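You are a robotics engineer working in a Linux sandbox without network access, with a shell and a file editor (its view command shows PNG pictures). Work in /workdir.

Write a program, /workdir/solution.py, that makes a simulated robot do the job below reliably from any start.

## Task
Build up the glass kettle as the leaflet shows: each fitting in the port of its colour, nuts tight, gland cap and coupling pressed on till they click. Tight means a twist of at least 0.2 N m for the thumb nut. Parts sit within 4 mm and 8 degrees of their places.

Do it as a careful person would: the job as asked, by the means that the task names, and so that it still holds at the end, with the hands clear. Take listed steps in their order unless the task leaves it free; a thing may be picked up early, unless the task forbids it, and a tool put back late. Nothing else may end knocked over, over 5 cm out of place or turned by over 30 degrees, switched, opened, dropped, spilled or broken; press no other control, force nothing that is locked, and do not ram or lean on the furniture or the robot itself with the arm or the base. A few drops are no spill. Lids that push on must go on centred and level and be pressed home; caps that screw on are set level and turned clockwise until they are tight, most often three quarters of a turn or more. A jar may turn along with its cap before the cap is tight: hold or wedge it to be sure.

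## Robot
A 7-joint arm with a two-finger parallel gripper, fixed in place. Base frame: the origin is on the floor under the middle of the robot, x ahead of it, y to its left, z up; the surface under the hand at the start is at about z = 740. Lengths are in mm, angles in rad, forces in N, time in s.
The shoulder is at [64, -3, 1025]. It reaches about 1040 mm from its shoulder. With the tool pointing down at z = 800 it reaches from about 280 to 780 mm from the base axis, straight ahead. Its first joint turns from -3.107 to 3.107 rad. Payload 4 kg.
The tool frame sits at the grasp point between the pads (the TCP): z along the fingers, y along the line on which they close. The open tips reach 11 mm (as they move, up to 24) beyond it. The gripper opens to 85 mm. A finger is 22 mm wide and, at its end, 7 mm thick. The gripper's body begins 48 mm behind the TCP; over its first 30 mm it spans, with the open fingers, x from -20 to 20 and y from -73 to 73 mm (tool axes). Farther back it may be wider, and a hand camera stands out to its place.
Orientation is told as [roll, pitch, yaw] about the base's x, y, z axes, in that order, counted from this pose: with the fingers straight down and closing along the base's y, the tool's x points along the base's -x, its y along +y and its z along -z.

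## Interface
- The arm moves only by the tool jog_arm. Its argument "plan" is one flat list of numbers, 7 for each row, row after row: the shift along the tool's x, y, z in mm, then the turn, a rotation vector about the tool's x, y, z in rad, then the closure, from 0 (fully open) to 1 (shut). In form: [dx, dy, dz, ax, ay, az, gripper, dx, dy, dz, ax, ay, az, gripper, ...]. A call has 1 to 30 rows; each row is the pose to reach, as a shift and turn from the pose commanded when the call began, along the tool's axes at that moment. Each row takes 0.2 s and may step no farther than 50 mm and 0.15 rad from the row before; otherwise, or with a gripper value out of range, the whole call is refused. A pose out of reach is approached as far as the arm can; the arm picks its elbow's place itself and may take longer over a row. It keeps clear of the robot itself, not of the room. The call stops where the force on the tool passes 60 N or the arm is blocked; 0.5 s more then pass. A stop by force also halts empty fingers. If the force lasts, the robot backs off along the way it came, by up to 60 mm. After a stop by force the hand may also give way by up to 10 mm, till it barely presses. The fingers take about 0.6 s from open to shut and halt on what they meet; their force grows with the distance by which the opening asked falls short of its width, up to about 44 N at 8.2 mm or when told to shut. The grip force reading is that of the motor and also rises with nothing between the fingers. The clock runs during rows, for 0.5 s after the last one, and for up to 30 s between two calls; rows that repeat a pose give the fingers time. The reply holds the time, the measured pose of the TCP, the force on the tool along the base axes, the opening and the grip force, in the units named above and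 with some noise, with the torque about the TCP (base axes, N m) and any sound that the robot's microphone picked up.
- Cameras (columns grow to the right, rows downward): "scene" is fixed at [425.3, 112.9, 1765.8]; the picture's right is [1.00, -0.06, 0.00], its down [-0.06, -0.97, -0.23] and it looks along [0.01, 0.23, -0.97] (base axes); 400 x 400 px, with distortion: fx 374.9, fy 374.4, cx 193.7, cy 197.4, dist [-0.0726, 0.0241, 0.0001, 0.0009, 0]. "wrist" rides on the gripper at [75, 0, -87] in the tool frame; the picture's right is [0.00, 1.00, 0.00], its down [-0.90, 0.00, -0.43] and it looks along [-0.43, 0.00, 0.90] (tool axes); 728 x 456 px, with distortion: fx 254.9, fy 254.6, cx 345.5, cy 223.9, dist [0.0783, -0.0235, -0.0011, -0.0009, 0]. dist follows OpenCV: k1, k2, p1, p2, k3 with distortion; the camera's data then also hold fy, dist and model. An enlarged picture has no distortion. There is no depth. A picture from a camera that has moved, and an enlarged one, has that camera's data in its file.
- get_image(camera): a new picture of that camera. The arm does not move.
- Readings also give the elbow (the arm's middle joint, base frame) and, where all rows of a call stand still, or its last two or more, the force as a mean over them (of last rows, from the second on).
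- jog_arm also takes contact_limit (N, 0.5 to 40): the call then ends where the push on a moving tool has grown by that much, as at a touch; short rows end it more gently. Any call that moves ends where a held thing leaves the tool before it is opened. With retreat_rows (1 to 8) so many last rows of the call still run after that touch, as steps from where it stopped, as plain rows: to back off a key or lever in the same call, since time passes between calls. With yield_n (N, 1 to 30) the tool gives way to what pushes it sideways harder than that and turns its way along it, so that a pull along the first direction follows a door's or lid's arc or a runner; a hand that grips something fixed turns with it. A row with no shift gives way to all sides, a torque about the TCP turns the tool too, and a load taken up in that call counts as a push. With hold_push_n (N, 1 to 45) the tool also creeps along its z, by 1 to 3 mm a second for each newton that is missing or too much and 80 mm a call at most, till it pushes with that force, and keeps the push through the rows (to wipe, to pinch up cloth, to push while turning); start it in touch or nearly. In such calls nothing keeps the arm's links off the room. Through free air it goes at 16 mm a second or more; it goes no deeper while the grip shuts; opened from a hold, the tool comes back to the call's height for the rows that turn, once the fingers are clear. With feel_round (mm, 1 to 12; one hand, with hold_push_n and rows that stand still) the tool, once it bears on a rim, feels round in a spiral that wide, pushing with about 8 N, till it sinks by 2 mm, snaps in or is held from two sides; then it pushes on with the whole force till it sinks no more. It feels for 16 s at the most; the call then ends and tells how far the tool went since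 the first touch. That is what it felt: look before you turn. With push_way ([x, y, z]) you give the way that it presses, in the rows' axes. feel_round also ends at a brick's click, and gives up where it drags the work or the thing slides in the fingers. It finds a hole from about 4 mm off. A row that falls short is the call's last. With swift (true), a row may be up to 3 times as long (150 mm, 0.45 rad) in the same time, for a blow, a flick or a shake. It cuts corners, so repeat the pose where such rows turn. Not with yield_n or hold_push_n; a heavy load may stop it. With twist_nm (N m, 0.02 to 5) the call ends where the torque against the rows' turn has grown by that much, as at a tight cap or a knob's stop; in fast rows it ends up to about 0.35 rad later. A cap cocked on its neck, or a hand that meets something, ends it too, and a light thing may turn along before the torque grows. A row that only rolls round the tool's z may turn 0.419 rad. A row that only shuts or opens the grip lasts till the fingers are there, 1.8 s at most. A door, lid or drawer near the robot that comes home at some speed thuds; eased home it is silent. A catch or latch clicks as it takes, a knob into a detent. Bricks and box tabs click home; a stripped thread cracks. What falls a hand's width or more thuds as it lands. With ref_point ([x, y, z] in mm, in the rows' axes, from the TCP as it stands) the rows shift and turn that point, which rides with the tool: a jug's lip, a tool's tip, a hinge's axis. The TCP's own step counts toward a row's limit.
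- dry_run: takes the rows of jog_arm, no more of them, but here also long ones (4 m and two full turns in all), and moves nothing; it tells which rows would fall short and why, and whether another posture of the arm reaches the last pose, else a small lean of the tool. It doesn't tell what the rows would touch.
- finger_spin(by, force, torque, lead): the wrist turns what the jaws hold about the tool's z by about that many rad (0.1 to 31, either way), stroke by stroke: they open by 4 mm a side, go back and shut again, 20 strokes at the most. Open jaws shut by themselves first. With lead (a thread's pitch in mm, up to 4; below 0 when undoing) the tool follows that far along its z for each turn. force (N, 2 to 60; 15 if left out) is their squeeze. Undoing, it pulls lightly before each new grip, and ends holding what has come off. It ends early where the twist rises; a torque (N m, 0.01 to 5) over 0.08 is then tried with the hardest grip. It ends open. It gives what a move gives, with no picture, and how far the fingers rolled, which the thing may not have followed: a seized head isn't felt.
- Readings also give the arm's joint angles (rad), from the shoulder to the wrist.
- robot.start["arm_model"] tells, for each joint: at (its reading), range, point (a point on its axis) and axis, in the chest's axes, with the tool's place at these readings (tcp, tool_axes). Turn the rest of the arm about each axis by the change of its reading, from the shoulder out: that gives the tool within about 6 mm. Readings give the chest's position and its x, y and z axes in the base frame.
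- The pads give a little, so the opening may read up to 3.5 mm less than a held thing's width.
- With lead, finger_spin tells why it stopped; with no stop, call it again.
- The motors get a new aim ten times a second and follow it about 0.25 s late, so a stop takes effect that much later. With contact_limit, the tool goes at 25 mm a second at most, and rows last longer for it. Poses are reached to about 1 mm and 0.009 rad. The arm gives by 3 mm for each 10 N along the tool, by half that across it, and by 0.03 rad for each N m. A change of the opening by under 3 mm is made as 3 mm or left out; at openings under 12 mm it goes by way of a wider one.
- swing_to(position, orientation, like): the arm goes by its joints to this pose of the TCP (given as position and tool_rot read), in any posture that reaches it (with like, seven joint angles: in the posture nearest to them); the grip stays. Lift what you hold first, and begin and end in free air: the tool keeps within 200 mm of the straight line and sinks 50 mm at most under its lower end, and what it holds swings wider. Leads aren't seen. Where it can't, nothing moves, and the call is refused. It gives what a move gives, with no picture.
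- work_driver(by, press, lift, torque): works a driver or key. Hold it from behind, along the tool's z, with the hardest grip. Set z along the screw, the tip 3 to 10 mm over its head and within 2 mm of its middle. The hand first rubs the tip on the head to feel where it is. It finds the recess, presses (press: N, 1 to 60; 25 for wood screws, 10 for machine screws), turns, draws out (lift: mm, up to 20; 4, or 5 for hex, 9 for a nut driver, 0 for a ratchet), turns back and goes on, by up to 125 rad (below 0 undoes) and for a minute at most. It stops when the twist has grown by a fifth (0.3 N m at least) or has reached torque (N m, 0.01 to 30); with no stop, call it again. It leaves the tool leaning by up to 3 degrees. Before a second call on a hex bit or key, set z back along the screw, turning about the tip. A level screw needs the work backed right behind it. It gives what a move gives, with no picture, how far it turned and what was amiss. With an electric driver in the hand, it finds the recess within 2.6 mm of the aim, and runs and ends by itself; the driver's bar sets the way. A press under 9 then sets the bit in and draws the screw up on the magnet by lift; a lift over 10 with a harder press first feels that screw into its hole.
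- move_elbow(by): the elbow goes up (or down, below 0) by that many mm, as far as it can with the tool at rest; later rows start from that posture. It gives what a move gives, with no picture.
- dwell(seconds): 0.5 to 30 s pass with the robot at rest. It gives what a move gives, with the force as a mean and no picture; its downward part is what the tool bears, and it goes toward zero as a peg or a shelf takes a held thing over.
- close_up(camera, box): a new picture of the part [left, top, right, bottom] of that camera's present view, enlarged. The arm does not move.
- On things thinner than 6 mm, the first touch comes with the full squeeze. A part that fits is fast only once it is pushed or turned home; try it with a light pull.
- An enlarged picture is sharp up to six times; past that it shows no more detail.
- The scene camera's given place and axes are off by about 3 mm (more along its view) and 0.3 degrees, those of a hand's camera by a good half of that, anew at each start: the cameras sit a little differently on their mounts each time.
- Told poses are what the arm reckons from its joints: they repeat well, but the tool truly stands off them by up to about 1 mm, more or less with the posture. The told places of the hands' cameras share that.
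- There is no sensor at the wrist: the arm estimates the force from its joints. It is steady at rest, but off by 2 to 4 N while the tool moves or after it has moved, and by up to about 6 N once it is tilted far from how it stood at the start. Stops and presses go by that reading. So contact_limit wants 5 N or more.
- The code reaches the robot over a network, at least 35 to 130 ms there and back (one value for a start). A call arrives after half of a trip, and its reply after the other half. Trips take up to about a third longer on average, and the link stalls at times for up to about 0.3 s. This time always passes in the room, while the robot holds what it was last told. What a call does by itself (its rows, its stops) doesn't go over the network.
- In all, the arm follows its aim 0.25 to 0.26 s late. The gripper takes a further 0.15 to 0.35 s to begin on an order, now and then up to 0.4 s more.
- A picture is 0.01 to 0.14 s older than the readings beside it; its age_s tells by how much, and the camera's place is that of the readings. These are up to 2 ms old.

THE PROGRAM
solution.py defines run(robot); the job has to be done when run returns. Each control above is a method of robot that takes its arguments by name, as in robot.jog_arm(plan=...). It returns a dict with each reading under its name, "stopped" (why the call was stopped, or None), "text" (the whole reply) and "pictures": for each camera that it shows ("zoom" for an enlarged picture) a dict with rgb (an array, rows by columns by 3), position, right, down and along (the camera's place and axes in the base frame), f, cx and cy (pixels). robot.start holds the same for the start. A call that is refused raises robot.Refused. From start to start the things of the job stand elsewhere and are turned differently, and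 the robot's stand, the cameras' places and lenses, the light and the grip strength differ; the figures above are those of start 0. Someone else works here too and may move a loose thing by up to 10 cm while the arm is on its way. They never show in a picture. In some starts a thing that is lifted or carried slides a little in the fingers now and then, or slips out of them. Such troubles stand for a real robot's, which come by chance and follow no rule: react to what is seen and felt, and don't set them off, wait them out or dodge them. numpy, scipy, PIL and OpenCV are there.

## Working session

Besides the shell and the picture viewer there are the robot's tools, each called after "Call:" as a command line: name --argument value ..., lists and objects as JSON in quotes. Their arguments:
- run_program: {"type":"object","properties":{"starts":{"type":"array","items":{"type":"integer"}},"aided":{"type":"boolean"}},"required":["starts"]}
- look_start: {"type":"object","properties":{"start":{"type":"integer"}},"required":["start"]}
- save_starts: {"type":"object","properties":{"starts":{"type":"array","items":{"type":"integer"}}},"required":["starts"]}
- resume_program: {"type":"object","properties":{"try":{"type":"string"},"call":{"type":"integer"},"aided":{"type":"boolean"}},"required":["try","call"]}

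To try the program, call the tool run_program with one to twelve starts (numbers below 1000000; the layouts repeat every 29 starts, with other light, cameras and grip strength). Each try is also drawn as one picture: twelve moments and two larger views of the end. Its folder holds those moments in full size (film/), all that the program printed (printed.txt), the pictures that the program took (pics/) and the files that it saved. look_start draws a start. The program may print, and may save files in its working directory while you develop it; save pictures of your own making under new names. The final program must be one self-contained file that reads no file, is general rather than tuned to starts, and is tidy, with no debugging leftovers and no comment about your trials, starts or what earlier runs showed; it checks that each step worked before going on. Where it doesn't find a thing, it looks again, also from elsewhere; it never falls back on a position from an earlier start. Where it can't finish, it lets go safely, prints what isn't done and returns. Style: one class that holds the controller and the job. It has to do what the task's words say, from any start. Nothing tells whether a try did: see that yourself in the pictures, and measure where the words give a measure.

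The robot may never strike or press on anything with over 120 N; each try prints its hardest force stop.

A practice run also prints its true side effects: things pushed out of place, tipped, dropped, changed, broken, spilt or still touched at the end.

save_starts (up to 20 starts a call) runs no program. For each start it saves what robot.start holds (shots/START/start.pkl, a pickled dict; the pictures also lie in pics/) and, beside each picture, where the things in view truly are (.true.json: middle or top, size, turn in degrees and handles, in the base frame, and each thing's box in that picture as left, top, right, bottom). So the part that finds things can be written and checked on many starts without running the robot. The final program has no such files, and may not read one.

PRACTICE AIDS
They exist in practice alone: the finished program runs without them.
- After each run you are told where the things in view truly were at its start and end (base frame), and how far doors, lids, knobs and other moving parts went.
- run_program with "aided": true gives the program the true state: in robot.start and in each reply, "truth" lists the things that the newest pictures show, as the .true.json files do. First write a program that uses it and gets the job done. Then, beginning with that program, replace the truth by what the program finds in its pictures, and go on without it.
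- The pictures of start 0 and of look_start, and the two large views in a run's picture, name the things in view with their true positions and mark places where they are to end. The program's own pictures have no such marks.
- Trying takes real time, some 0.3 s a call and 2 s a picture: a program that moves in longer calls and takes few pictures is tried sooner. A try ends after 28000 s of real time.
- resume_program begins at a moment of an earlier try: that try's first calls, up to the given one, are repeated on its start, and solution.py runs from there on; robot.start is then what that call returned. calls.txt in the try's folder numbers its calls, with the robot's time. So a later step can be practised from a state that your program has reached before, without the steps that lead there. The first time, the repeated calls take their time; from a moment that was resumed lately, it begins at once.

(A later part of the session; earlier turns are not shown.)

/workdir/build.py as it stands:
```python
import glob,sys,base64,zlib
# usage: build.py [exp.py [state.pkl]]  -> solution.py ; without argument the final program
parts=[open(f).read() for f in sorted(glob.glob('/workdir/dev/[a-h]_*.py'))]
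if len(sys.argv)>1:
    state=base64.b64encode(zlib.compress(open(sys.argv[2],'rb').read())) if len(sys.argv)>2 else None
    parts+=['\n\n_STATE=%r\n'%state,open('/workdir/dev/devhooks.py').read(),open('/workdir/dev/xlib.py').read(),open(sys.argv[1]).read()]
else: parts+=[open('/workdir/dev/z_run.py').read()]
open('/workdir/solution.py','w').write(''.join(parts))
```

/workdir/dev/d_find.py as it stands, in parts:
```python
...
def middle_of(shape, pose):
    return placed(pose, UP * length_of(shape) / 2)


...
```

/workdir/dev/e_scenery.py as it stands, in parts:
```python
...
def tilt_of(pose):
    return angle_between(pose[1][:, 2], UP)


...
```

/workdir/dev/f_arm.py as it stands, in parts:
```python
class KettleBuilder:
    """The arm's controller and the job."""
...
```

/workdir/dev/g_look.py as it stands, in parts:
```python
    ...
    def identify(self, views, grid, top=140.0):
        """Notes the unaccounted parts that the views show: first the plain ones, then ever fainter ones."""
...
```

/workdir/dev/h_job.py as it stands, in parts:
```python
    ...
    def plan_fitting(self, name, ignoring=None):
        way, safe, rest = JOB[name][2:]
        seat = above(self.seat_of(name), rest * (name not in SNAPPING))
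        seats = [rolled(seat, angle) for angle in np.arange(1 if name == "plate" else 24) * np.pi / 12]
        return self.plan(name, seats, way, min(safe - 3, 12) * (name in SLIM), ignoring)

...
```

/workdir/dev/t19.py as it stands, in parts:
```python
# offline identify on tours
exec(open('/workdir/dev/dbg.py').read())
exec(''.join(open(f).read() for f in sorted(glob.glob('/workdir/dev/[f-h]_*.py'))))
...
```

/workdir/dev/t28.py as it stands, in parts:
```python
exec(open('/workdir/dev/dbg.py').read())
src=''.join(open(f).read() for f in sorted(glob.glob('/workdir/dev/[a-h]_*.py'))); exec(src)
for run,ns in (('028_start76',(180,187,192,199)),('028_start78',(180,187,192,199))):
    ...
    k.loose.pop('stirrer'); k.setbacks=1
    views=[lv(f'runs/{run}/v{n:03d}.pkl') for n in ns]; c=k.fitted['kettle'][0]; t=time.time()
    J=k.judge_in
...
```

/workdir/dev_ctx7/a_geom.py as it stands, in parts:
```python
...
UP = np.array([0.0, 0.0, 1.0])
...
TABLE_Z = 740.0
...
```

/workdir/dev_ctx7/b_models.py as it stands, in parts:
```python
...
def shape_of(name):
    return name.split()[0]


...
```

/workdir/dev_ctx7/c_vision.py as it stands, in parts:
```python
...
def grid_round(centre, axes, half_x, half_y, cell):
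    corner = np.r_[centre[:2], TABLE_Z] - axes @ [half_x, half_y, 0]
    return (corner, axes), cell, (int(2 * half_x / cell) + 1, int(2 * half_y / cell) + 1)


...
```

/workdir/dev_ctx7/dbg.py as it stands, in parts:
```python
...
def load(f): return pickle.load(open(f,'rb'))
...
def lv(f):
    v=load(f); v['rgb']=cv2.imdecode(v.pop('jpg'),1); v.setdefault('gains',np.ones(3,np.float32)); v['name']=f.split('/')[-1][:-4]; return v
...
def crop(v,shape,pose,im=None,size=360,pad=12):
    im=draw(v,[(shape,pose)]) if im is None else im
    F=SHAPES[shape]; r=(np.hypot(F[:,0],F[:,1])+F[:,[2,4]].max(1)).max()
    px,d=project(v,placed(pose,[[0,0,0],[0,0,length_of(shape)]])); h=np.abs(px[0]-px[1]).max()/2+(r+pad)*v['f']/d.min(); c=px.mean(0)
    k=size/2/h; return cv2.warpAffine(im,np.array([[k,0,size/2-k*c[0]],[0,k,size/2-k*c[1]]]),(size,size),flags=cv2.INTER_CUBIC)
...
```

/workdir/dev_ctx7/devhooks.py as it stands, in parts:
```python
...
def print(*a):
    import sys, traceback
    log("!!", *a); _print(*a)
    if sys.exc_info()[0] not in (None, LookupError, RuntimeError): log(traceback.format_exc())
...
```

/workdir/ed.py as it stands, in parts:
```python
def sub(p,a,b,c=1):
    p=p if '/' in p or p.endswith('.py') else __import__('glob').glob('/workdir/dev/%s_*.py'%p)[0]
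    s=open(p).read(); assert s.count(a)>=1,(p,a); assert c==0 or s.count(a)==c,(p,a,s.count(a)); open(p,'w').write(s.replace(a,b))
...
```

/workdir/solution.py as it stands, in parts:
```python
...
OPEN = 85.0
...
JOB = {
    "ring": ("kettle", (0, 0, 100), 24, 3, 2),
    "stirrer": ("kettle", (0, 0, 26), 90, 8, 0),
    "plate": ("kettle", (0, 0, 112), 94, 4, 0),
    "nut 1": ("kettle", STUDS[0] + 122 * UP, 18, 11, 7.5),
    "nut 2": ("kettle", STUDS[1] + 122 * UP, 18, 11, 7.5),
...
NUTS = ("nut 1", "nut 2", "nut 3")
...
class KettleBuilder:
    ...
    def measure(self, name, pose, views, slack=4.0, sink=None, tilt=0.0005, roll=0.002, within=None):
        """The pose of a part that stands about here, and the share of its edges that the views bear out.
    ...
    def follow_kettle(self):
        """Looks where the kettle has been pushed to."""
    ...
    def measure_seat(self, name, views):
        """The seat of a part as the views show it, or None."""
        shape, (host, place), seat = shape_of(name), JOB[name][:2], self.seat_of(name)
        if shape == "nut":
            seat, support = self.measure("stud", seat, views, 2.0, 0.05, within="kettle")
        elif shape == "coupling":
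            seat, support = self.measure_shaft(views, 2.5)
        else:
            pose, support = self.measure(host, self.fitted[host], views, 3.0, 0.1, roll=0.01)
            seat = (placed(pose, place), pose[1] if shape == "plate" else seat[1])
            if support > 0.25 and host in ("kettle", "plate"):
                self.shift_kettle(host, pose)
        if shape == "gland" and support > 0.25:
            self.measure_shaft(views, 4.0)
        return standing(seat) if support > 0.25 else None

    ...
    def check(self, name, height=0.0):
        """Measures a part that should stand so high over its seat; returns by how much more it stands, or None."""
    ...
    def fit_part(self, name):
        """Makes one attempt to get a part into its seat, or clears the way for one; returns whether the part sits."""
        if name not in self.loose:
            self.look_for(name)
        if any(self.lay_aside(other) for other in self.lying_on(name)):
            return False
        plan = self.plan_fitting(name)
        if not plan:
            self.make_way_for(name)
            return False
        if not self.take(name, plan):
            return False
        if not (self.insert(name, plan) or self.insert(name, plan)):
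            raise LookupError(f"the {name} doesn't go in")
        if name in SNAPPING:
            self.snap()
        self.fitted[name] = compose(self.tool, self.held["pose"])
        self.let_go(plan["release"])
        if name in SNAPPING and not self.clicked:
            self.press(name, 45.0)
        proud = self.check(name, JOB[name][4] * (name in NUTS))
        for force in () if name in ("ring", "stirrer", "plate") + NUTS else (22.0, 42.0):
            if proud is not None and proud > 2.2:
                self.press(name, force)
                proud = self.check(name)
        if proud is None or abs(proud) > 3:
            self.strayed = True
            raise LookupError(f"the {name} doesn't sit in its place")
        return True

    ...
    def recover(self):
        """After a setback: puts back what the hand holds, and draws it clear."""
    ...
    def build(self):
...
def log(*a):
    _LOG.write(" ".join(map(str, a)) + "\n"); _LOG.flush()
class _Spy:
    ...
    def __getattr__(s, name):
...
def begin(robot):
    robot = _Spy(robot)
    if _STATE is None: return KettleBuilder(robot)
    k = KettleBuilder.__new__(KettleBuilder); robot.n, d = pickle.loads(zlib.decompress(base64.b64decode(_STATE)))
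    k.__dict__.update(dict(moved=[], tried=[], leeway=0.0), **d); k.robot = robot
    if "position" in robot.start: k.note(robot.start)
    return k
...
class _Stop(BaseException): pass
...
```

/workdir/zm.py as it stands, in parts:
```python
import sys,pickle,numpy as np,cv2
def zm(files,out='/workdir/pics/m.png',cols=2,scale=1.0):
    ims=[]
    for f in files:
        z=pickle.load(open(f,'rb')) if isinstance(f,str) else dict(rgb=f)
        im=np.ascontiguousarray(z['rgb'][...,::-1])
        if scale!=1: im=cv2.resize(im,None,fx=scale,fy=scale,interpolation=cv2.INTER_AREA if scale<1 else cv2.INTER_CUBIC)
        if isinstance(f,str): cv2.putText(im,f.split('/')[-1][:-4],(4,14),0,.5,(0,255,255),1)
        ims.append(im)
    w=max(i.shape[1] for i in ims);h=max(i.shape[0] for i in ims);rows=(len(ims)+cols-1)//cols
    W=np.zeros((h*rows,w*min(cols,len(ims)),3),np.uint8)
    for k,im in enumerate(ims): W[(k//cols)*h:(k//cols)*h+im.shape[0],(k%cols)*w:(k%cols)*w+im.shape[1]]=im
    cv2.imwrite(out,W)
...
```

```bash
cd /workdir && sed -n 176,205p runs/030_start97/log.txt | grep pic | awk '{print $1}' | tr '\n' ' '; ls runs/030_start97/v1[5-9]*.pkl | tr '\n' ' '; grep -n '"seal ring"\|seal ring' runs/030_start97/printed.txt | head; sed -n 170,177p runs/030_start97/log.txt | cut -c1-200
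```

```text
#166 #167 #168 #169 #173 #174 #175 #176 #180 #181 #182 #183 #187 #188 #189 #190 runs/030_start97/v151.pkl runs/030_start97/v153.pkl runs/030_start97/v160.pkl runs/030_start97/v161.pkl runs/030_start97/v169.pkl runs/030_start97/v176.pkl runs/030_start97/v183.pkl runs/030_start97/v190.pkl runs/030_start97/v197.pkl runs/030_start97/v198.pkl   #158 t180 r403 jog_a 5  p [418.7, -223.7, 807.5] [0.0, -0.005, 1.047] f [-0.1, 1.0, -0.5] tz 0.07 w 16.8 44.0 q3 0.0  
  #159 t183 r406 jog_a 11  p [487.7, -66.6, 960.1] [0.0, -0.006, 1.037] f [-0.3, 0.4, 0.3] tz -0.12 w 16.8 44.2 q3 -0.0  
  #160 pic [109, 76, 536, 343]
  #161 pic [214, 89, 700, 394]
HELD 161 ring [ 0.36 -0.78  0.19] [-0.16  0.24 -0.1 ] support 0.76 cpu 0.1 ERR [-0.4  0.5 -0.9] 0 was ERR [-0.8  1.3 -0.8] 0
  #162 t185 r410 jog_a 5  p [547.9, -101.4, 920.0] [0.0, -0.002, 1.045] f [0.6, 0.9, 1.8] tz 0.21 w 7.2 0.0 q3 -0.0 stopped in row 5: the held thing left the tool; the commanded pose is now the measur
!! Trying again: the ring slipped out of the fingers.
  #163 t187 r410 jog_a 1  p [548.0, -101.4, 920.1] [0.0, -0.004, 1.045] f [0.9, 1.0, 1.9] tz 0.2 w 40.4 0.0 q3 -0.0  
```

```bash
cd /workdir && cat > dev/t29.py <<'EOF'
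# offline look_for: t29.py RUN name n1 n2 ... (uses the last state saved before n1)
exec(open('/workdir/dev/dbg.py').read())
src=''.join(open(f).read() for f in sorted(glob.glob('/workdir/dev/[a-h]_*.py'))); exec(src)
run,name=sys.argv[1],sys.argv[2].replace('_',' '); ns=[int(a) for a in sys.argv[3:]]; shape=shape_of(name)
st=[f for f in sorted(glob.glob(f'runs/{run}/state_*.pkl')) if int(f.split('state_')[1].split('_')[0])<ns[0]][-1]
k=KettleBuilder.__new__(KettleBuilder); k.__dict__.update(load(st)[1])
k.loose.pop(name,None); k.setbacks=1; k.tried=[0]
views=[lv(f'runs/{run}/v{n:03d}.pkl') for n in ns]
c=np.mean([v['eye'] for v in views],0)*[1,1,0]+TABLE_Z*UP; t=time.time(); J=k.judge_in
def j(*a):
    r=J(*a)
    if shape_of(a[0])==shape: print('  judged',round(r[0],2),middle_of(shape,r[1]).round(),round(np.degrees(tilt_of(r[1]))))
    return r
k.judge_in=j
k.identify(views,grid_round(c,np.eye(3),190,190,2.5),185.0); p=k.loose.get(name)
print(run,'kettle',k.fitted['kettle'][0].round(),p and (middle_of(shape,p).round(),np.degrees(tilt_of(p))),time.time()-t)
if p:
    for k.leeway in (0.,3.,6.):
        pl=k.plan_fitting(name); print(pl and {a:pl[a] for a in ('cost','opening','release')})
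        if pl: break
    zm([crop(v,shape,p) for v in views],cols=4,out='pics/m.png')
EOF
cat zm.py | head -20; OMP_NUM_THREADS=1 python3 dev/t29.py 030_start97 ring 169 176 183 190
```

```text
import sys,pickle,numpy as np,cv2
def zm(files,out='/workdir/pics/m.png',cols=2,scale=1.0):
    ims=[]
    for f in files:
        z=pickle.load(open(f,'rb')) if isinstance(f,str) else dict(rgb=f)
        im=np.ascontiguousarray(z['rgb'][...,::-1])
        if scale!=1: im=cv2.resize(im,None,fx=scale,fy=scale,interpolation=cv2.INTER_AREA if scale<1 else cv2.INTER_CUBIC)
        if isinstance(f,str): cv2.putText(im,f.split('/')[-1][:-4],(4,14),0,.5,(0,255,255),1)
        ims.append(im)
    w=max(i.shape[1] for i in ims);h=max(i.shape[0] for i in ims);rows=(len(ims)+cols-1)//cols
    W=np.zeros((h*rows,w*min(cols,len(ims)),3),np.uint8)
    for k,im in enumerate(ims): W[(k//cols)*h:(k//cols)*h+im.shape[0],(k%cols)*w:(k%cols)*w+im.shape[1]]=im
    cv2.imwrite(out,W)
if __name__=='__main__': zm(sys.argv[4:],sys.argv[1],int(sys.argv[2]),float(sys.argv[3]))
  judged 1.1 [483. -74. 850.] 1
030_start97 kettle [503. -75. 740.] (array([483., -74., 850.]), np.float64(0.6227444120962357)) 5.0989813804626465Traceback (most recent call last):
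  File "/workdir/dev/t29.py", line 19, in <module>
    pl=k.plan_fitting(name); print(pl and {a:pl[a] for a in ('cost','opening','release')})
  File "<string>", line 1618, in plan_fitting
  File "<string>", line 1574, in plan
TypeError: cannot unpack non-iterable int object
```

```bash
cd /workdir && sed -i 's/k.tried=\[0\]/k.tried=[(np.zeros(3),np.eye(3))]/' dev/t29.py && OMP_NUM_THREADS=1 python3 dev/t29.py 030_start97 ring 169 176 183 190; cat ed.py
```

```text
  judged 1.1 [483. -74. 850.] 1
030_start97 kettle [503. -75. 740.] (array([483., -74., 850.]), np.float64(0.6227444120962357)) 4.972538948059082
{'cost': np.float64(1.26734991570396), 'opening': 38, 'release': 38}
def sub(p,a,b,c=1):
    p=p if '/' in p or p.endswith('.py') else __import__('glob').glob('/workdir/dev/%s_*.py'%p)[0]
    s=open(p).read(); assert s.count(a)>=1,(p,a); assert c==0 or s.count(a)==c,(p,a,s.count(a)); open(p,'w').write(s.replace(a,b))
def span(p,a,b,new):
    p=p if '/' in p or p.endswith('.py') else __import__('glob').glob('/workdir/dev/%s_*.py'%p)[0]
    s=open(p).read(); assert s.count(a)==1,(p,a,s.count(a)); i=s.index(a); j=s.index(b,i+1) if b else len(s); open(p,'w').write(s[:i]+new+s[j:])
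```

```bash
cd /workdir && cp -r dev dev_ctx8 && python3 - <<'EOF'
from ed import *
sub('h','''            seat, support = self.measure("stud", seat, views, 2.0, 0.05, within="kettle")
''','''            stud, support = self.measure("stud", seat, views, 2.0, 0.05, within="kettle")
            seat, support = stud, support * (np.linalg.norm(stud[0] - seat[0]) < 2.5)
''')
sub('h','''        proud = self.check(name, JOB[name][4] * (name in NUTS))
''','''        proud = self.check(name, JOB[name][4] * (name in NUTS))
        if proud is None:
            self.follow_kettle()
            proud = self.check(name, JOB[name][4] * (name in NUTS))
''')
sub('h','''        if proud is None or abs(proud) > 3:
            self.strayed = True
''','''        if proud is None or abs(proud) > 3:
''')
EOF
cat > dev/x9.py <<'EOF'
# drop experiment: opens the fingers once per chosen part while it is lifted or carried; nuts are not tightened
import os, re
KettleBuilder.tighten_nuts = lambda s: None
_MAX = 4
class _NoTotal(list):
    def append(s, x): pass
_TOTAL = _NoTotal()
def run(robot):
    k = begin(robot); spy = k.robot
    seed = int(abs(robot.start["position"][0] * 10) + abs(robot.start["position"][1] * 1e4) + robot.start["pictures"]["wrist"]["f"] * 1e3)
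    rng = np.random.default_rng(seed)
    early = [n for n in ("ring", "stirrer", "plate") if rng.random() < _EARLY]
    drops = early + [n for n in JOB if n not in ("ring", "stirrer", "plate", "nut 3") and rng.random() < _LATE]
    log("DROPS", drops)
    armed = {}
    real = spy.__getattr__("jog_arm")
    def jog_arm(plan, **o):
        name = k.held and k.held["name"]
        if name in drops and not o:
            rows = np.reshape(plan, (-1, 7)).copy()
            due = armed.setdefault(name, spy.clock + rng.uniform(0.5, 7.5))
            r = max(int((due - spy.clock) / 0.2), 0)
            if r < len(rows):
                drops.remove(name); rows = np.vstack([rows, rows[-1:], rows[-1:]])[:min(r + 3, 30)]
                rows[r:, 6] = 1 - (k.held["width"] + 5) / OPEN
                reply = real(plan=rows.ravel().tolist()); reply["stopped"] = "the held thing left the tool"
                log("DROP", name, np.array(reply["position"]) - k.fitted["kettle"][0])
                return reply
        return real(plan=plan, **o)
    spy.jog_arm = jog_arm
    complete, failed = KettleBuilder.complete, []
    def tolerant(s, name):
        if JOB[name][0] in failed: return failed.append(name)
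        try: complete(s, name)
        except (_Stop, RuntimeError):
            log("!! GAVE UP", name); failed.append(name)
            if name in ("ring", "stirrer", "plate"): raise _Stop()
            s.setbacks = 0; s.loose.setdefault(name, (np.array([0, 0, -1e3]), np.eye(3)))
            with contextlib.suppress(LookupError): s.recover()
    KettleBuilder.complete = tolerant
    try:
        k.build()
    except _Stop:
        log("!! DEV LIMIT")
    except Exception:
        import traceback; log(traceback.format_exc())
    import resource; log("END clock", k.robot.clock, "cpu", time.process_time(), "mem", resource.getrusage(resource.RUSAGE_SELF).ru_maxrss // 1000)
_EARLY, _LATE = 0.4, 0.7
EOF
python3 build.py dev/x9.py && python3 -m py_compile solution.py && OMP_NUM_THREADS=1 python3 dev/mock.py 97 && rm -rf runs/*/pics
```

```text
The kettle is built up.
97 calls 377 time 574 least room 0.9 ('thermometer', array([ 456.,  -85., 1013.])) cpu 36
```

Call:
run_program --starts '[116,117,118,119,120,121,122,123]' --aided true

```text
start 116: the program ran to its end; ended at 2304 s after 1771 calls; force stops 0; side effects: kettle gland on the floor; kettle pocket was dropped, not set down; kettle condenser was dropped, not set down; kettle funnel was dropped, not set down; kettle nut1 was dropped, not set down; kettle stirrer was dropped, not set down; picture: runs/031_start116/film.png
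truly, at the start (base frame, mm): paddle stirrer middle [551.0, 563.0, 755.0], turned 75.0 degrees; seal ring middle [414.0, 166.0, 746.0], turned -135.0 degrees; head plate middle [232.0, 379.0, 762.0], turned 129.0 degrees; stirrer gland middle [234.0, 561.0, 817.0], turned -45.0 degrees; thermometer pocket middle [321.0, 484.0, 749.0], turned 158.0 degrees; stem thermometer middle [352.0, 291.0, 750.0], turned -25.0 degrees; dropping funnel middle [671.0, 237.0, 757.0], turned -165.0 degrees; funnel stopper middle [496.0, 98.0, 779.0], turned -45.0 degrees; coil condenser middle [595.0, 101.0, 803.0], turned -172.0 degrees; vacuum nozzle middle [581.0, 183.0, 788.0], turned -45.0 degrees; gland cap middle [376.0, 631.0, 747.0], turned -59.0 degrees; stirrer coupling middle [561.0, 363.0, 751.0], turned -20.0 degrees; thumb nut middle [538.0, 275.0, 748.0], turned 6.0 degrees; thumb nut middle [621.0, 389.0, 748.0], turned -8.0 degrees; thumb nut middle [404.0, 545.0, 748.0], turned 23.0 degrees; glass kettle middle [444.0, 409.0, 810.0], turned -45.0 degrees
truly, at the end (base frame, mm): paddle stirrer middle [471.0, 408.0, 856.0], turned -119.0 degrees; seal ring middle [471.0, 409.0, 846.0], turned -91.0 degrees; head plate middle [480.0, 414.0, 874.0], turned -61.0 degrees; stirrer gland middle [-64.0, 464.0, 13.0], turned 86.0 degrees; thermometer pocket middle [438.0, 391.0, 852.0], turned 56.0 degrees; stem thermometer middle [437.0, 391.0, 867.0], turned 56.0 degrees; dropping funnel middle [502.0, 390.0, 908.0], turned 91.0 degrees; funnel stopper middle [502.0, 390.0, 974.0], turned -173.0 degrees; coil condenser middle [472.0, 443.0, 919.0], turned 28.0 degrees; vacuum nozzle middle [413.0, 211.0, 751.0], turned -135.0 degrees; gland cap middle [376.0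, 631.0, 747.0], turned -59.0 degrees; stirrer coupling middle [896.0, 531.0, 751.0], turned 49.0 degrees; thumb nut middle [469.0, 336.0, 878.0], turned 119.0 degrees; thumb nut middle [410.0, 445.0, 871.0], turned 59.0 degrees; thumb nut middle [534.0, 443.0, 878.0], turned -30.0 degrees; green plug middle [689.0, 113.0, 747.0], turned -32.0 degrees
Trying again: the stirrer slipped out of the fingers.
Trying again: the nut 2 slipped out of the fingers.
Trying again: the nut 2 doesn't sit in its place.
Trying again: the nut 2 doesn't sit in its place.
Trying again: the nut 2 doesn't sit in its place.
Trying again: the gland slipped out of the fingers.
Trying again: there is no way to take the gland.
Trying again: the nozzle slipped out of the fingers.
Trying again: the gland isn't where it was.
Trying again: the coupling isn't where it was.
Trying again: the coupling isn't to be found.
Trying again: the coupling isn't to be found.
Trying again: the coupling isn't to be found.
Trying again: the pocket slipped out of the fingers.
Trying again: the funnel slipped out of the fingers.
Trying again: the stopper slipped out of the fingers.
Trying again: the condenser slipped out of the fingers.
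Trying again: the condenser lies askew in the fingers.
Trying again: there is no way to take the nozzle.
Trying again: the nozzle isn't to be found.
Trying again: there is no way to take the nozzle.
Trying again: the nozzle isn't to be found.
The kettle is built up.

start 117: the program ran to its end; ended at 721 s after 575 calls; force stops 0; side effects: kettle head on the floor; kettle coupling on the floor; picture: runs/031_start117/film.png
truly, at the start (base frame, mm): paddle stirrer middle [655.0, 7.0, 755.0], turned -118.0 degrees; seal ring middle [495.0, -265.0, 746.0], turned -90.0 degrees; head plate middle [502.0, 5.0, 762.0], turned 90.0 degrees; stirrer gland middle [612.0, 131.0, 817.0], turned -90.0 degrees; thermometer pocket middle [412.0, 102.0, 749.0], turned 16.0 degrees; stem thermometer middle [550.0, 131.0, 789.0], turned -90.0 degrees; dropping funnel middle [506.0, -427.0, 757.0], turned 90.0 degrees; funnel stopper middle [470.0, -381.0, 779.0], turned -90.0 degrees; coil condenser middle [683.0, -330.0, 803.0], turned 53.0 degrees; vacuum nozzle middle [590.0, -381.0, 788.0], turned -90.0 degrees; gland cap middle [735.0, 130.0, 747.0], turned -17.0 degrees; stirrer coupling middle [408.0, -145.0, 751.0], turned -176.0 degrees; thumb nut middle [512.0, -115.0, 748.0], turned 5.0 degrees; thumb nut middle [798.0, -283.0, 748.0], turned -95.0 degrees; thumb nut middle [693.0, 66.0, 748.0], turned -54.0 degrees; collar nut middle [590.0, 297.0, 753.0], turned -90.0 degrees
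truly, at the end (base frame, mm): paddle stirrer middle [653.0, -117.0, 856.0], turned -88.0 degrees; seal ring middle [653.0, -126.0, 846.0], turned 164.0 degrees; stirrer gland middle [612.0, 131.0, 817.0], turned -90.0 degrees; thermometer pocket middle [412.0, 102.0, 749.0], turned 16.0 degrees; stem thermometer middle [550.0, 131.0, 789.0], turned -90.0 degrees; dropping funnel middle [506.0, -427.0, 757.0], turned 90.0 degrees; funnel stopper middle [470.0, -381.0, 779.0], turned -90.0 degrees; coil condenser middle [683.0, -330.0, 803.0], turned 53.0 degrees; vacuum nozzle middle [590.0, -381.0, 788.0], turned -90.0 degrees; gland cap middle [735.0, 130.0, 747.0], turned -17.0 degrees; thumb nut middle [512.0, -115.0, 748.0], turned 5.0 degrees; thumb nut middle [798.0, -283.0, 748.0], turned -95.0 degrees; thumb nut middle [693.0, 66.0, 748.0], turned -54.0 degrees; glass kettle middle [653.0, -125.0, 810.0], turned -90.0 degrees; green plug middle [617.0, -507.0, 747.0], turned -77.0 degrees; red plug middle [572.0, -495.0, 747.0], turned -93.0 degrees
Trying again: the stirrer slipped out of the fingers.
Trying again: the plate slipped out of the fingers.
Trying again: the plate isn't to be found.
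Trying again: the plate isn't to be found.
Trying again: the plate isn't to be found.

start 118: the program ran to its end; ended at 475 s after 343 calls; force stops 0; side effects: none; picture: runs/031_start118/film.png
truly, at the start (base frame, mm): paddle stirrer middle [670.0, 13.0, 762.0], turned -153.0 degrees; seal ring middle [320.0, -231.0, 746.0], turned -91.0 degrees; head plate middle [338.0, 59.0, 762.0], turned 94.0 degrees; stirrer gland middle [462.0, 181.0, 817.0], turned -90.0 degrees; thermometer pocket middle [369.0, -85.0, 749.0], turned -110.0 degrees; stem thermometer middle [461.0, 281.0, 785.0], turned -102.0 degrees; dropping funnel middle [532.0, -231.0, 756.0], turned 150.0 degrees; funnel stopper middle [320.0, -331.0, 779.0], turned -90.0 degrees; coil condenser middle [647.0, -184.0, 803.0], turned -106.0 degrees; vacuum nozzle middle [440.0, -331.0, 788.0], turned -90.0 degrees; gland cap middle [570.0, 175.0, 747.0], turned -100.0 degrees; stirrer coupling middle [458.0, -215.0, 751.0], turned -20.0 degrees; thumb nut middle [475.0, 62.0, 748.0], turned -121.0 degrees; thumb nut middle [634.0, -213.0, 748.0], turned -104.0 degrees; thumb nut middle [680.0, -10.0, 748.0], turned -138.0 degrees; glass kettle middle [503.0, -75.0, 810.0], turned -90.0 degrees
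truly, at the end (base frame, mm): paddle stirrer middle [437.0, -44.0, 926.0], turned -78.0 degrees; seal ring middle [504.0, -74.0, 846.0], turned -15.0 degrees; head plate middle [338.0, 59.0, 762.0], turned 94.0 degrees; stirrer gland middle [462.0, 181.0, 817.0], turned -90.0 degrees; thermometer pocket middle [369.0, -85.0, 749.0], turned -110.0 degrees; stem thermometer middle [461.0, 281.0, 785.0], turned -102.0 degrees; dropping funnel middle [532.0, -231.0, 756.0], turned 150.0 degrees; funnel stopper middle [320.0, -331.0, 779.0], turned -90.0 degrees; coil condenser middle [647.0, -184.0, 803.0], turned -106.0 degrees; vacuum nozzle middle [440.0, -331.0, 788.0], turned -90.0 degrees; gland cap middle [570.0, 175.0, 747.0], turned -100.0 degrees; thumb nut middle [475.0, 62.0, 748.0], turned -121.0 degrees; thumb nut middle [634.0, -213.0, 748.0], turned -104.0 degrees; thumb nut middle [681.0, -10.0, 748.0], turned -138.0 degrees; leaflet middle [824.0, -75.0, 873.0], turned -90.0 degrees; glass kettle middle [503.0, -75.0, 810.0], turned -90.0 degrees
Trying again: the stirrer slipped out of the fingers.
Trying again: the stirrer isn't where it was.
Trying again: the stirrer isn't where it was.
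Trying again: there is no way to take the stirrer.

start 119: the program ran to its end; ended at 863 s after 654 calls; force stops 0; side effects: none; picture: runs/031_start119/film.png
truly, at the start (base frame, mm): paddle stirrer middle [500.0, 443.0, 761.0], turned 2.0 degrees; seal ring middle [523.0, 76.0, 746.0], turned -38.0 degrees; head plate middle [352.0, 255.0, 762.0], turned 139.0 degrees; stirrer gland middle [340.0, 455.0, 817.0], turned -45.0 degrees; thermometer pocket middle [500.0, 172.0, 754.0], turned -157.0 degrees; stem thermometer middle [471.0, 547.0, 750.0], turned 84.0 degrees; dropping funnel middle [741.0, 307.0, 757.0], turned -178.0 degrees; funnel stopper middle [602.0, -8.0, 779.0], turned -45.0 degrees; coil condenser middle [764.0, 17.0, 803.0], turned 53.0 degrees; vacuum nozzle middle [687.0, 77.0, 788.0], turned -45.0 degrees; gland cap middle [670.0, 430.0, 747.0], turned -89.0 degrees; stirrer coupling middle [699.0, 383.0, 751.0], turned 76.0 degrees; thumb nut middle [633.0, 396.0, 748.0], turned 137.0 degrees; thumb nut middle [662.0, 247.0, 748.0], turned 107.0 degrees; thumb nut middle [449.0, 186.0, 748.0], turned -92.0 degrees; glass kettle middle [550.0, 303.0, 810.0], turned -45.0 degrees
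truly, at the end (base frame, mm): paddle stirrer middle [564.0, 304.0, 856.0], turned -27.0 degrees; seal ring middle [563.0, 304.0, 846.0], turned 103.0 degrees; head plate middle [324.0, 259.0, 766.0], turned -85.0 degrees; stirrer gland middle [340.0, 455.0, 817.0], turned -45.0 degrees; thermometer pocket middle [504.0, 174.0, 749.0], turned -149.0 degrees; stem thermometer middle [471.0, 549.0, 750.0], turned 85.0 degrees; dropping funnel middle [741.0, 307.0, 757.0], turned -178.0 degrees; funnel stopper middle [602.0, -8.0, 779.0], turned -45.0 degrees; coil condenser middle [764.0, 17.0, 803.0], turned 53.0 degrees; vacuum nozzle middle [687.0, 77.0, 788.0], turned -45.0 degrees; gland cap middle [670.0, 430.0, 747.0], turned -89.0 degrees; stirrer coupling middle [699.0, 383.0, 751.0], turned 76.0 degrees; thumb nut middle [633.0, 396.0, 748.0], turned 137.0 degrees; thumb nut middle [658.0, 247.0, 748.0], turned 104.0 degrees; thumb nut middle [455.0, 173.0, 748.0], turned -89.0 degrees; green plug middle [795.0, 7.0, 747.0], turned -32.0 degrees
Trying again: the stirrer slipped out of the fingers.
Trying again: the stirrer isn't where it was.
Trying again: the plate slipped out of the fingers.
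Trying again: the plate isn't to be found.
Trying again: the plate isn't to be found.
Trying again: the plate isn't to be found.

start 120: the program ran to its end; ended at 360 s after 240 calls; force stops 0; side effects: none; picture: runs/031_start120/film.png
truly, at the start (base frame, mm): paddle stirrer middle [647.0, 381.0, 755.0], turned -138.0 degrees; seal ring middle [527.0, 69.0, 746.0], turned -36.0 degrees; head plate middle [328.0, 252.0, 762.0], turned 55.0 degrees; stirrer gland middle [340.0, 455.0, 817.0], turned -45.0 degrees; thermometer pocket middle [421.0, 410.0, 749.0], turned 51.0 degrees; stem thermometer middle [494.0, 493.0, 750.0], turned -12.0 degrees; dropping funnel middle [798.0, 215.0, 757.0], turned 9.0 degrees; funnel stopper middle [602.0, -8.0, 779.0], turned -45.0 degrees; coil condenser middle [671.0, 289.0, 756.0], turned 30.0 degrees; vacuum nozzle middle [687.0, 77.0, 788.0], turned -45.0 degrees; gland cap middle [704.0, 281.0, 747.0], turned 137.0 degrees; stirrer coupling middle [395.0, 153.0, 751.0], turned -96.0 degrees; thumb nut middle [461.0, 217.0, 748.0], turned 124.0 degrees; thumb nut middle [647.0, 168.0, 748.0], turned -51.0 degrees; thumb nut middle [758.0, 70.0, 748.0], turned -120.0 degrees; yellow plug middle [668.0, -121.0, 747.0], turned -47.0 degrees
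truly, at the end (base frame, mm): paddle stirrer middle [545.0, 259.0, 857.0], turned -31.0 degrees; seal ring middle [551.0, 303.0, 846.0], turned -141.0 degrees; head plate middle [328.0, 252.0, 762.0], turned 55.0 degrees; stirrer gland middle [340.0, 455.0, 817.0], turned -45.0 degrees; thermometer pocket middle [421.0, 410.0, 749.0], turned 51.0 degrees; stem thermometer middle [494.0, 493.0, 750.0], turned -12.0 degrees; dropping funnel middle [798.0, 215.0, 757.0], turned 9.0 degrees; funnel stopper middle [602.0, -8.0, 779.0], turned -45.0 degrees; coil condenser middle [751.0, 342.0, 757.0], turned 30.0 degrees; vacuum nozzle middle [687.0, 77.0, 788.0], turned -45.0 degrees; gland cap middle [787.0, 336.0, 747.0], turned 146.0 degrees; thumb nut middle [461.0, 217.0, 748.0], turned 124.0 degrees; thumb nut middle [647.0, 168.0, 748.0], turned -51.0 degrees; thumb nut middle [758.0, 70.0, 748.0], turned -120.0 degrees; glass kettle middle [550.0, 303.0, 810.0], turned -45.0 degrees; leaflet middle [739.0, 540.0, 873.0], turned -45.0 degrees
Trying again: the stirrer slipped out of the fingers.
Trying again: there is no way to take the stirrer.
Trying again: there is no way to take the stirrer.
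Trying again: the stirrer isn't where it was.

start 121: the program ran to its end; ended at 474 s after 257 calls; force stops 0; side effects: none; picture: runs/031_start121/film.png
truly, at the start (base frame, mm): paddle stirrer middle [516.0, 472.0, 755.0], turned -136.0 degrees; seal ring middle [499.0, 226.0, 746.0], turned 123.0 degrees; head plate middle [210.0, 359.0, 762.0], turned 135.0 degrees; stirrer gland middle [199.0, 525.0, 817.0], turned -45.0 degrees; thermometer pocket middle [378.0, 569.0, 749.0], turned 56.0 degrees; stem thermometer middle [346.0, 684.0, 750.0], turned -40.0 degrees; dropping funnel middle [314.0, 232.0, 757.0], turned -29.0 degrees; funnel stopper middle [460.0, 63.0, 779.0], turned -45.0 degrees; coil condenser middle [345.0, 90.0, 803.0], turned 139.0 degrees; vacuum nozzle middle [545.0, 148.0, 788.0], turned -45.0 degrees; gland cap middle [282.0, 522.0, 747.0], turned -83.0 degrees; stirrer coupling middle [407.0, 153.0, 751.0], turned 74.0 degrees; thumb nut middle [243.0, 478.0, 748.0], turned 138.0 degrees; thumb nut middle [622.0, 265.0, 748.0], turned -175.0 degrees; thumb nut middle [606.0, 323.0, 748.0], turned -72.0 degrees; glass kettle middle [409.0, 373.0, 810.0], turned -45.0 degrees
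truly, at the end (base frame, mm): 
Trying again: the ring slipped out of the fingers.
Trying again: the nut 2 slipped out of the fingers.
Trying again: the ring doesn't go in.
Trying again: the ring doesn't go in.

start 122: the program ran to its end; ended at 485 s after 272 calls; force stops 0; side effects: none; picture: runs/031_start122/film.png
truly, at the start (base frame, mm): paddle stirrer middle [524.0, 496.0, 755.0], turned -138.0 degrees; seal ring middle [457.0, 104.0, 746.0], turned -98.0 degrees; head plate middle [292.0, 317.0, 762.0], turned 133.0 degrees; stirrer gland middle [305.0, 490.0, 817.0], turned -45.0 degrees; thermometer pocket middle [385.0, 522.0, 749.0], turned -25.0 degrees; stem thermometer middle [426.0, 621.0, 750.0], turned -3.0 degrees; dropping funnel middle [642.0, 237.0, 757.0], turned 130.0 degrees; funnel stopper middle [566.0, 28.0, 779.0], turned -45.0 degrees; coil condenser middle [439.0, 247.0, 754.0], turned -163.0 degrees; vacuum nozzle middle [651.0, 112.0, 788.0], turned -45.0 degrees; gland cap middle [409.0, 256.0, 747.0], turned 10.0 degrees; stirrer coupling middle [393.0, 402.0, 751.0], turned -45.0 degrees; thumb nut middle [782.0, 145.0, 748.0], turned 95.0 degrees; thumb nut middle [746.0, 255.0, 748.0], turned 9.0 degrees; thumb nut middle [717.0, 338.0, 748.0], turned -46.0 degrees; yellow plug middle [633.0, -85.0, 747.0], turned -47.0 degrees
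truly, at the end (base frame, mm): 
Trying again: the ring slipped out of the fingers.
Trying again: the ring doesn't sit in its place.
Trying again: the ring doesn't go in.
Trying again: the ring doesn't go in.

start 123: the program ran to its end; ended at 613 s after 530 calls; force stops 0; side effects: none; picture: runs/031_start123/film.png
truly, at the start (base frame, mm): paddle stirrer middle [420.0, 423.0, 755.0], turned -111.0 degrees; seal ring middle [490.0, 46.0, 746.0], turned 29.0 degrees; head plate middle [323.0, 189.0, 762.0], turned 141.0 degrees; stirrer gland middle [305.0, 419.0, 817.0], turned -45.0 degrees; thermometer pocket middle [209.0, 223.0, 749.0], turned -125.0 degrees; stem thermometer middle [158.0, 319.0, 750.0], turned -12.0 degrees; dropping funnel middle [718.0, 211.0, 757.0], turned -111.0 degrees; funnel stopper middle [566.0, -43.0, 779.0], turned -45.0 degrees; coil condenser middle [495.0, -34.0, 803.0], turned -111.0 degrees; vacuum nozzle middle [651.0, 42.0, 788.0], turned -45.0 degrees; gland cap middle [349.0, 381.0, 747.0], turned -128.0 degrees; stirrer coupling middle [388.0, 340.0, 751.0], turned 65.0 degrees; thumb nut middle [577.0, 398.0, 748.0], turned -156.0 degrees; thumb nut middle [642.0, -38.0, 748.0], turned -120.0 degrees; thumb nut middle [656.0, 313.0, 748.0], turned -150.0 degrees; glass kettle middle [515.0, 267.0, 810.0], turned -45.0 degrees
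truly, at the end (base frame, mm): paddle stirrer middle [515.0, 267.0, 856.0], turned -32.0 degrees; seal ring middle [515.0, 267.0, 846.0], turned 104.0 degrees; head plate middle [387.0, 500.0, 761.0], turned 67.0 degrees; stirrer gland middle [305.0, 419.0, 817.0], turned -45.0 degrees; thermometer pocket middle [209.0, 223.0, 749.0], turned -125.0 degrees; stem thermometer middle [158.0, 319.0, 750.0], turned -12.0 degrees; dropping funnel middle [718.0, 211.0, 757.0], turned -111.0 degrees; funnel stopper middle [566.0, -43.0, 779.0], turned -45.0 degrees; coil condenser middle [495.0, -34.0, 803.0], turned -111.0 degrees; vacuum nozzle middle [651.0, 42.0, 788.0], turned -45.0 degrees; gland cap middle [349.0, 381.0, 747.0], turned -128.0 degrees; thumb nut middle [577.0, 398.0, 748.0], turned -156.0 degrees; thumb nut middle [642.0, -38.0, 748.0], turned -120.0 degrees; thumb nut middle [656.0, 313.0, 748.0], turned -150.0 degrees; glass kettle middle [515.0, 267.0, 810.0], turned -45.0 degrees; green plug middle [760.0, -29.0, 747.0], turned -32.0 degrees
Trying again: the plate slipped out of the fingers.
Trying again: the plate isn't to be found.
Trying again: the plate isn't to be found.
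Trying again: the plate isn't to be found.
```

```bash
cd /workdir && for s in 116 117 118 119 120 121 122 123; do echo "== $s"; grep -E '^DROP|^!! (GAVE|DEV)' runs/031_start$s/log.txt | tr '\n' ';' | sed -E 's/ +/ /g' | cut -c1-700; echo; done; echo; echo REAL; grep -h -B1 "slipped" runs/02[4-9]*/log.txt runs/030*/log.txt runs/031_start121/log.txt | grep -v '^--' | cut -c1-130
```

```text
== 116
DROPS ['stirrer', 'nut 2', 'gland', 'pocket', 'funnel', 'stopper', 'condenser', 'nozzle'];DROP stirrer [ 51. -47.79 290.7 ];DROP nut 2 [-87.82 86. 235.1 ];!! GAVE UP nut 2;DROP gland [-60.32 -35.7 322.4 ];DROP nozzle [ 37.08 -164.1 84. ];!! GAVE UP gland;!! GAVE UP coupling;DROP pocket [ 24.78 -74. 333.8 ];DROP funnel [ 84.11 -60.25 307.4 ];DROP stopper [ -20.98 -251.35 205.2 ];DROP condenser [-75.68 59.05 338.2 ];!! GAVE UP nozzle;

== 117
DROPS ['stirrer', 'plate', 'nut 2', 'cap', 'coupling', 'funnel', 'stopper', 'condenser'];DROP stirrer [-13.63 -67.53 272.8 ];DROP plate [-67.43 -17.71 327.9 ];!! GAVE UP plate;!! DEV LIMIT;

== 118
DROPS ['stirrer', 'plate', 'nut 1', 'nut 2', 'gland', 'cap', 'pocket', 'thermometer', 'stopper', 'nozzle'];DROP stirrer [-56.79 42.32 293.1 ];!! GAVE UP stirrer;!! DEV LIMIT;

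== 119
DROPS ['stirrer', 'plate', 'nut 1', 'cap', 'coupling', 'pocket', 'thermometer', 'funnel', 'stopper', 'condenser', 'nozzle'];DROP stirrer [ 37.21 -59.74 269.1 ];DROP plate [-69.08 10.68 328.5 ];!! GAVE UP plate;!! DEV LIMIT;

== 120
DROPS ['stirrer', 'plate', 'nut 1', 'gland', 'cap', 'pocket', 'thermometer', 'funnel', 'stopper', 'condenser'];DROP stirrer [ 70.78 2.19 322.4 ];!! GAVE UP stirrer;!! DEV LIMIT;

== 121
DROPS ['ring', 'nut 1', 'nut 2', 'cap', 'coupling', 'pocket', 'thermometer', 'funnel', 'condenser', 'nozzle'];DROP ring [117.54 -31.84 221.3 ];DROP nut 2 [ -14.66 -146.94 106. ];!! GAVE UP ring;!! DEV LIMIT;

== 122
DROPS ['ring', 'stirrer', 'nut 1', 'nut 2', 'gland', 'cap', 'coupling', 'pocket', 'thermometer', 'funnel', 'stopper', 'condenser', 'nozzle'];DROP ring [-32.66 117.97 219.9 ];!! GAVE UP ring;!! DEV LIMIT;

== 123
DROPS ['plate', 'nut 1', 'nut 2', 'gland', 'cap', 'coupling', 'pocket', 'stopper', 'condenser'];DROP plate [-60.89 34.62 330.8 ];!! GAVE UP plate;!! DEV LIMIT;


REAL
  #921 t1538 r2780 jog_a 5  p [397.1, 141.6, 802.6] [-0.004, 0.436, 1.946] f [-0.6, -0.6, 0.4] tz 0.1 w 14.9 0.0 q3 0.1 stopped in
!! Trying again: the pocket slipped out of the fingers.
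  #171 t228 r336 jog_a 1 {'hold_push_n': 16.0, 'push_way': [0.9646204694231676, -0.0036908739551169967, 0.26361662963340476], 'fee
!! Trying again: the stirrer slipped out of the fingers.
  #171 t243 r345 jog_a 1 {'hold_push_n': 16.0, 'push_way': [0.9694552661417523, 0.006131066148768155, 0.24519155160385092], 'feel_
!! Trying again: the stirrer slipped out of the fingers.
  #515 t744 r1158 jog_a 5  p [588.2, 186.9, 913.0] [0.0, 0.001, 1.955] f [1.0, 0.0, -2.2] tz -0.04 w 15.2 0.0 q3 0.0 stopped in ro
!! Trying again: the condenser slipped out of the fingers.
  #149 t188 r410 jog_a 4  p [565.2, 484.4, 954.4] [0.374, 0.358, -0.059] f [0.7, -0.4, 2.5] tz -0.01 w 0.0 37.2 q3 -0.0 stopped in
!! Trying again: the stirrer slipped out of the fingers.
  #162 t185 r410 jog_a 5  p [547.9, -101.4, 920.0] [0.0, -0.002, 1.045] f [0.6, 0.9, 1.8] tz 0.21 w 7.2 0.0 q3 -0.0 stopped in row
!! Trying again: the ring slipped out of the fingers.
DROP ring [117.54 -31.84 221.3 ]
!! Trying again: the ring slipped out of the fingers.
DROP nut 2 [ -14.66 -146.94  106.  ]
!! Trying again: the nut 2 slipped out of the fingers.
```

```bash
cd /workdir && for r in 029_start79 029_start84 030_start97; do n=$(grep -B1 -m1 "slipped" runs/$r/log.txt | head -1 | awk '{print substr($1,2)}'); echo == $r; W=140 ./C $r $((n-5)) $n | grep '#'; done; grep -l "pocket slipped" runs/02*/log.txt
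```

```text
== 029_start79
 #511 t737 j 1 p [589.4,186.8,911.5] f [-0.1,0.2,-0.4] w 47.2 0.0 
 #512 t739 j 7 CL p [587.9,186.6,879.3] f [1.1,1.0,0.4] w 47.2 0.1 
 #513 t740 j 3 CL p [588.1,186.5,871.9] f [0.9,0.0,1.1] w 47.2 0.2 
 #514 t742 j 1 p [588.1,186.5,872.2] f [0.9,0.0,1.2] w 24.1 51.9 
 #515 t744 j 5 p [588.2,186.9,913.0] f [1.0,0.0,-2.2] w 15.2 0.0 5: the held thing left the tool; the commanded pose is now the measured one
== 029_start84
 #144 t180 j 1 p [563.1,483.5,814.4] f [1.2,-1.3,0.3] w 32.1 0.0 
 #145 t182 j 7 CL p [563.0,484.6,781.1] f [2.4,-0.3,1.4] w 32.1 0.0 
 #146 t183 j 3 CL p [563.4,484.3,773.8] f [1.3,-0.9,0.9] w 32.1 0.1 
 #147 t185 j 1 p [563.5,484.4,774.0] f [1.5,-0.4,1.4] w 9.7 46.4 
 #148 t186 j 5 p [563.3,485.2,814.1] f [1.6,0.0,0.0] w 9.7 46.9 
 #149 t188 j 4 p [565.2,484.4,954.4] f [0.7,-0.4,2.5] w 0.0 37.2 4: the held thing left the tool; the commanded pose is now the measured one
== 030_start97
 #157 t179 j 1 p [419.1,-224.1,767.5] f [1.1,-0.2,2.5] w 16.8 43.7 
 #158 t180 j 5 p [418.7,-223.7,807.5] f [-0.1,1.0,-0.5] w 16.8 44.0 
 #159 t183 j 11 p [487.7,-66.6,960.1] f [-0.3,0.4,0.3] w 16.8 44.2 
 #162 t185 j 5 p [547.9,-101.4,920.0] f [0.6,0.9,1.8] w 7.2 0.0 5: the held thing left the tool; the commanded pose is now the measured one 
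runs/024_start30/log.txt
```

```bash
cd /workdir && W=150 ./S 031_start116 "DROPS" "GAVE UP gland" | grep -v "^MEAS.*\(kettle\|shaft\)" | sed -n '/state.*nut 1/,$p' | cut -c1-150 | head -70
```

```text
== state 290 nut 1
PLAN nut 2 cost 0.69 on [ 0. 0. 27.57] lean 0 pickz -1.00 open 47 rel 47 short 0 cpu 0.3 
MEASURE 294 nut 2 d [ 0.53 0.02 -0.2 ] tilt 0.0 rel [139.83 111.16 0.25] tiltabs 0.0 support 0.89 ERR [ 0.7 -0.9 0.7] 0
JUDGE nut 2 [292,294] [622. 388. 749.] tilt 0 merit 1.21
 #302 t403 j 3 p [356.4,494.5,975.1] [0.005,-0.003,-2.883] f [0.4,0.4,1.2] tz 0.21 w 30.8 0.0 q3 0.0 {'heard': 'thud'}
!! Trying again: the nut 2 slipped out of the fingers.
PLAN nut 2 cost 2.07 on [-2.58 2.58 31.6 ] lean 15 pickz -0.97 open 47 rel 47 short 0 cpu 0.7 
MEASURE 334 nut 2 d [ 0.88 0.48 -4.82] tilt 0.0 rel [-140.6 17.79 -5.89] tiltabs 0.0 support 0.77 ERR [-137.6 60.6 -135.3] 0
JUDGE nut 2 [332,334] [359. 520. 748.] tilt 0 merit 0.89
HELD 342 nut 2 [ 0.61 -0.06 0.42] [0. 0. 0.] support 0.38 cpu 0.1 ERR [ 1.8 0.7 -1.4] -179 was ERR [ 1.2 0.5 -1.1] -178
MEASURE 344 stud d [-0.11 -0.07 0. ] tilt 0.0 rel [-62.38 -36.12 122. ] tiltabs 0.0 support 0.82 
INSERT nut 2 True [ 0.96 1.14 -1.29]
MEASURE 357 nut 2 d [ -0.48 -0.04 -13.23] tilt 0.0 rel [-62.66 -36.37 116.27] tiltabs 0.0 support 0.82 ERR [ 0.2 -0.9 -6.2] -180
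CHECK nut 2 -13.23
!! Trying again: the nut 2 doesn't sit in its place.
PLAN nut 2 cost 0.99 on [ 0. 0. 27.57] lean 0 pickz -1.00 open 47 rel 47 short 0 cpu 0.7 
MEASURE 365 nut 2 d [-0.37 0.43 -0. ] tilt 0.0 rel [-63.23 -36.32 116.27] tiltabs 0.0 support 0.86 ERR [-0.2 -0.5 -6.2] -180
JUDGE nut 2 [363,365] [374. 427. 865.] tilt 0 merit 0.77
HELD 375 nut 2 [-1.04 0.18 -0.72] [ 0.01 0. -0. ] support 0.45 cpu 0.1 ERR [ 1.1 -0.6 -5.7] -180 was ERR [ 0.1 -0.3 -6.4] -180
MEASURE 377 stud d [-0.03 0.04 -0.01] tilt 0.0 rel [-62.41 -35.99 121.99] tiltabs 0.0 support 0.84 
INSERT nut 2 True [0.36 0.04 2.59]
MEASURE 390 nut 2 d [ -0.4 -0.95 -13.57] tilt 0.0 rel [-61.97 -36.96 115.93] tiltabs 0.0 support 0.86 ERR [ 0.3 -0.9 -6.6] -180
CHECK nut 2 -13.57
!! Trying again: the nut 2 doesn't sit in its place.
PLAN nut 2 cost 1.17 on [ 0. 0. 31.57] lean 0 pickz -1.00 open 47 rel 47 short 0 cpu 0.6 
MEASURE 398 nut 2 d [0.64 0.11 0.98] tilt 0.0 rel [-61.59 -36.43 116.91] tiltabs 0.0 support 0.84 ERR [ 0.9 -0.7 -5.6] -180
JUDGE nut 2 [396,398] [375. 426. 865.] tilt 0 merit 0.76
HELD 408 nut 2 [0.54 0.37 0.37] [ 0. 0.01 -0. ] support 0.59 cpu 0.1 ERR [-0.7 0. -5.2] -180 was ERR [-1. 0.6 -4.9] -180
MEASURE 410 stud d [-0.07 -0.31 0.01] tilt 0.0 rel [-62.18 -36.27 122.01] tiltabs 0.0 support 0.88 
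INSERT nut 2 True [-0.28 -0.95 2.75]
MEASURE 423 nut 2 d [ 0.2 -1.01 -13.01] tilt 0.0 rel [-61.49 -36.57 116.49] tiltabs 0.0 support 0.86 ERR [-0.1 -0.9 -6. ] -180
CHECK nut 2 -13.01
!! Trying again: the nut 2 doesn't sit in its place.
!! GAVE UP nut 2
PLAN nut 3 cost 0.71 on [ 0. 0. 27.57] lean 0 pickz -1.00 open 47 rel 47 short 0 cpu 0.4 
MEASURE 433 nut 3 d [ 0.22 -0.18 0.58] tilt 0.0 rel [160.69 -28.31 0.46] tiltabs 0.0 support 0.90 ERR [-0.3 -0.2 0.9] 0
JUDGE nut 3 [431,433] [538. 275. 749.] tilt 0 merit 1.21
HELD 443 nut 3 [-0.34 0.56 -0.22] [ 0. 0.04 -0. ] support 0.94 cpu 0.1 ERR [ 0.3 -0.5 0.4] 0 was ERR [-0.2 -0.1 0.2] 0
MEASURE 445 stud d [ 0.11 -0.07 -0.02] tilt 0.0 rel [ 62.48 -35.97 121.98] tiltabs 0.0 support 0.84 
INSERT nut 3 True [0.41 0.29 8.13]
MEASURE 456 nut 3 d [-0.1 -0.26 -0.69] tilt 0.0 rel [ 62.47 -36.25 128.81] tiltabs 0.0 support 0.87 ERR [-0.3 -0.4 -0.7] 0
CHECK nut 3 -0.69
== state 456 nut 3
PLAN gland cost 0.87 on [ 0. 0. 48.53] lean 0 pickz -1.00 open 48 rel 48 short 0 cpu 0.7 
MEASURE 460 gland d [ 0.1 0.11 -0.7 ] tilt 0.0 rel [-255.71 -41.23 53.88] tiltabs 0.0 support 0.55 ERR [ 0.3 -0.8 -0. ] 0
JUDGE gland [458,460] [234. 560. 817.] tilt 0 merit 0.91
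 #468 t625 j 3 p [383.9,372.8,1062.4] [-0.001,-0.005,-1.042] f [0.7,-1.2,-0.5] tz 0.0 w 30.4 0.1 q3 0.0 {'heard': 'thud,thud'}
!! Trying again: the gland slipped out of the fingers.
 #469 t626 j 1 p [383.9,372.8,1062.5] [-0.001,-0.005,-1.042] f [0.8,-1.1,-0.5] tz 0.0 w 40.4 0.1 q3 0.0 {'heard': 'thud'}
PLAN gland None cpu 2.3 
PLAN gland None cpu 7.3 leeway 3
PLAN gland None cpu 7.3 leeway 6
PLAN gland None cpu 7.3 leeway 6
PLAN gland None cpu 7.1 leeway 6
PLAN gland None cpu 7.1 leeway 6
PLAN gland None cpu 7.2 leeway 6
PLAN gland None cpu 7.5 leeway 6
PLAN gland None cpu 8.2 leeway 6
PLAN gland None cpu 7.7 leeway 6
PLAN gland None cpu 8.5 leeway 6
PLAN gland None cpu 8.5 leeway 6
PLAN gland None cpu 8.0 leeway 9
PLAN gland None cpu 7.7 leeway 9
PLAN gland None cpu 7.8 leeway 9
PLAN gland None cpu 7.7 leeway 9
PLAN gland None cpu 8.1 leeway 9
PLAN gland None cpu 7.5 leeway 9
PLAN gland None cpu 6.6 leeway 9
PLAN gland None cpu 7.4 leeway 9
PLAN gland None cpu 7.7 leeway 9
```

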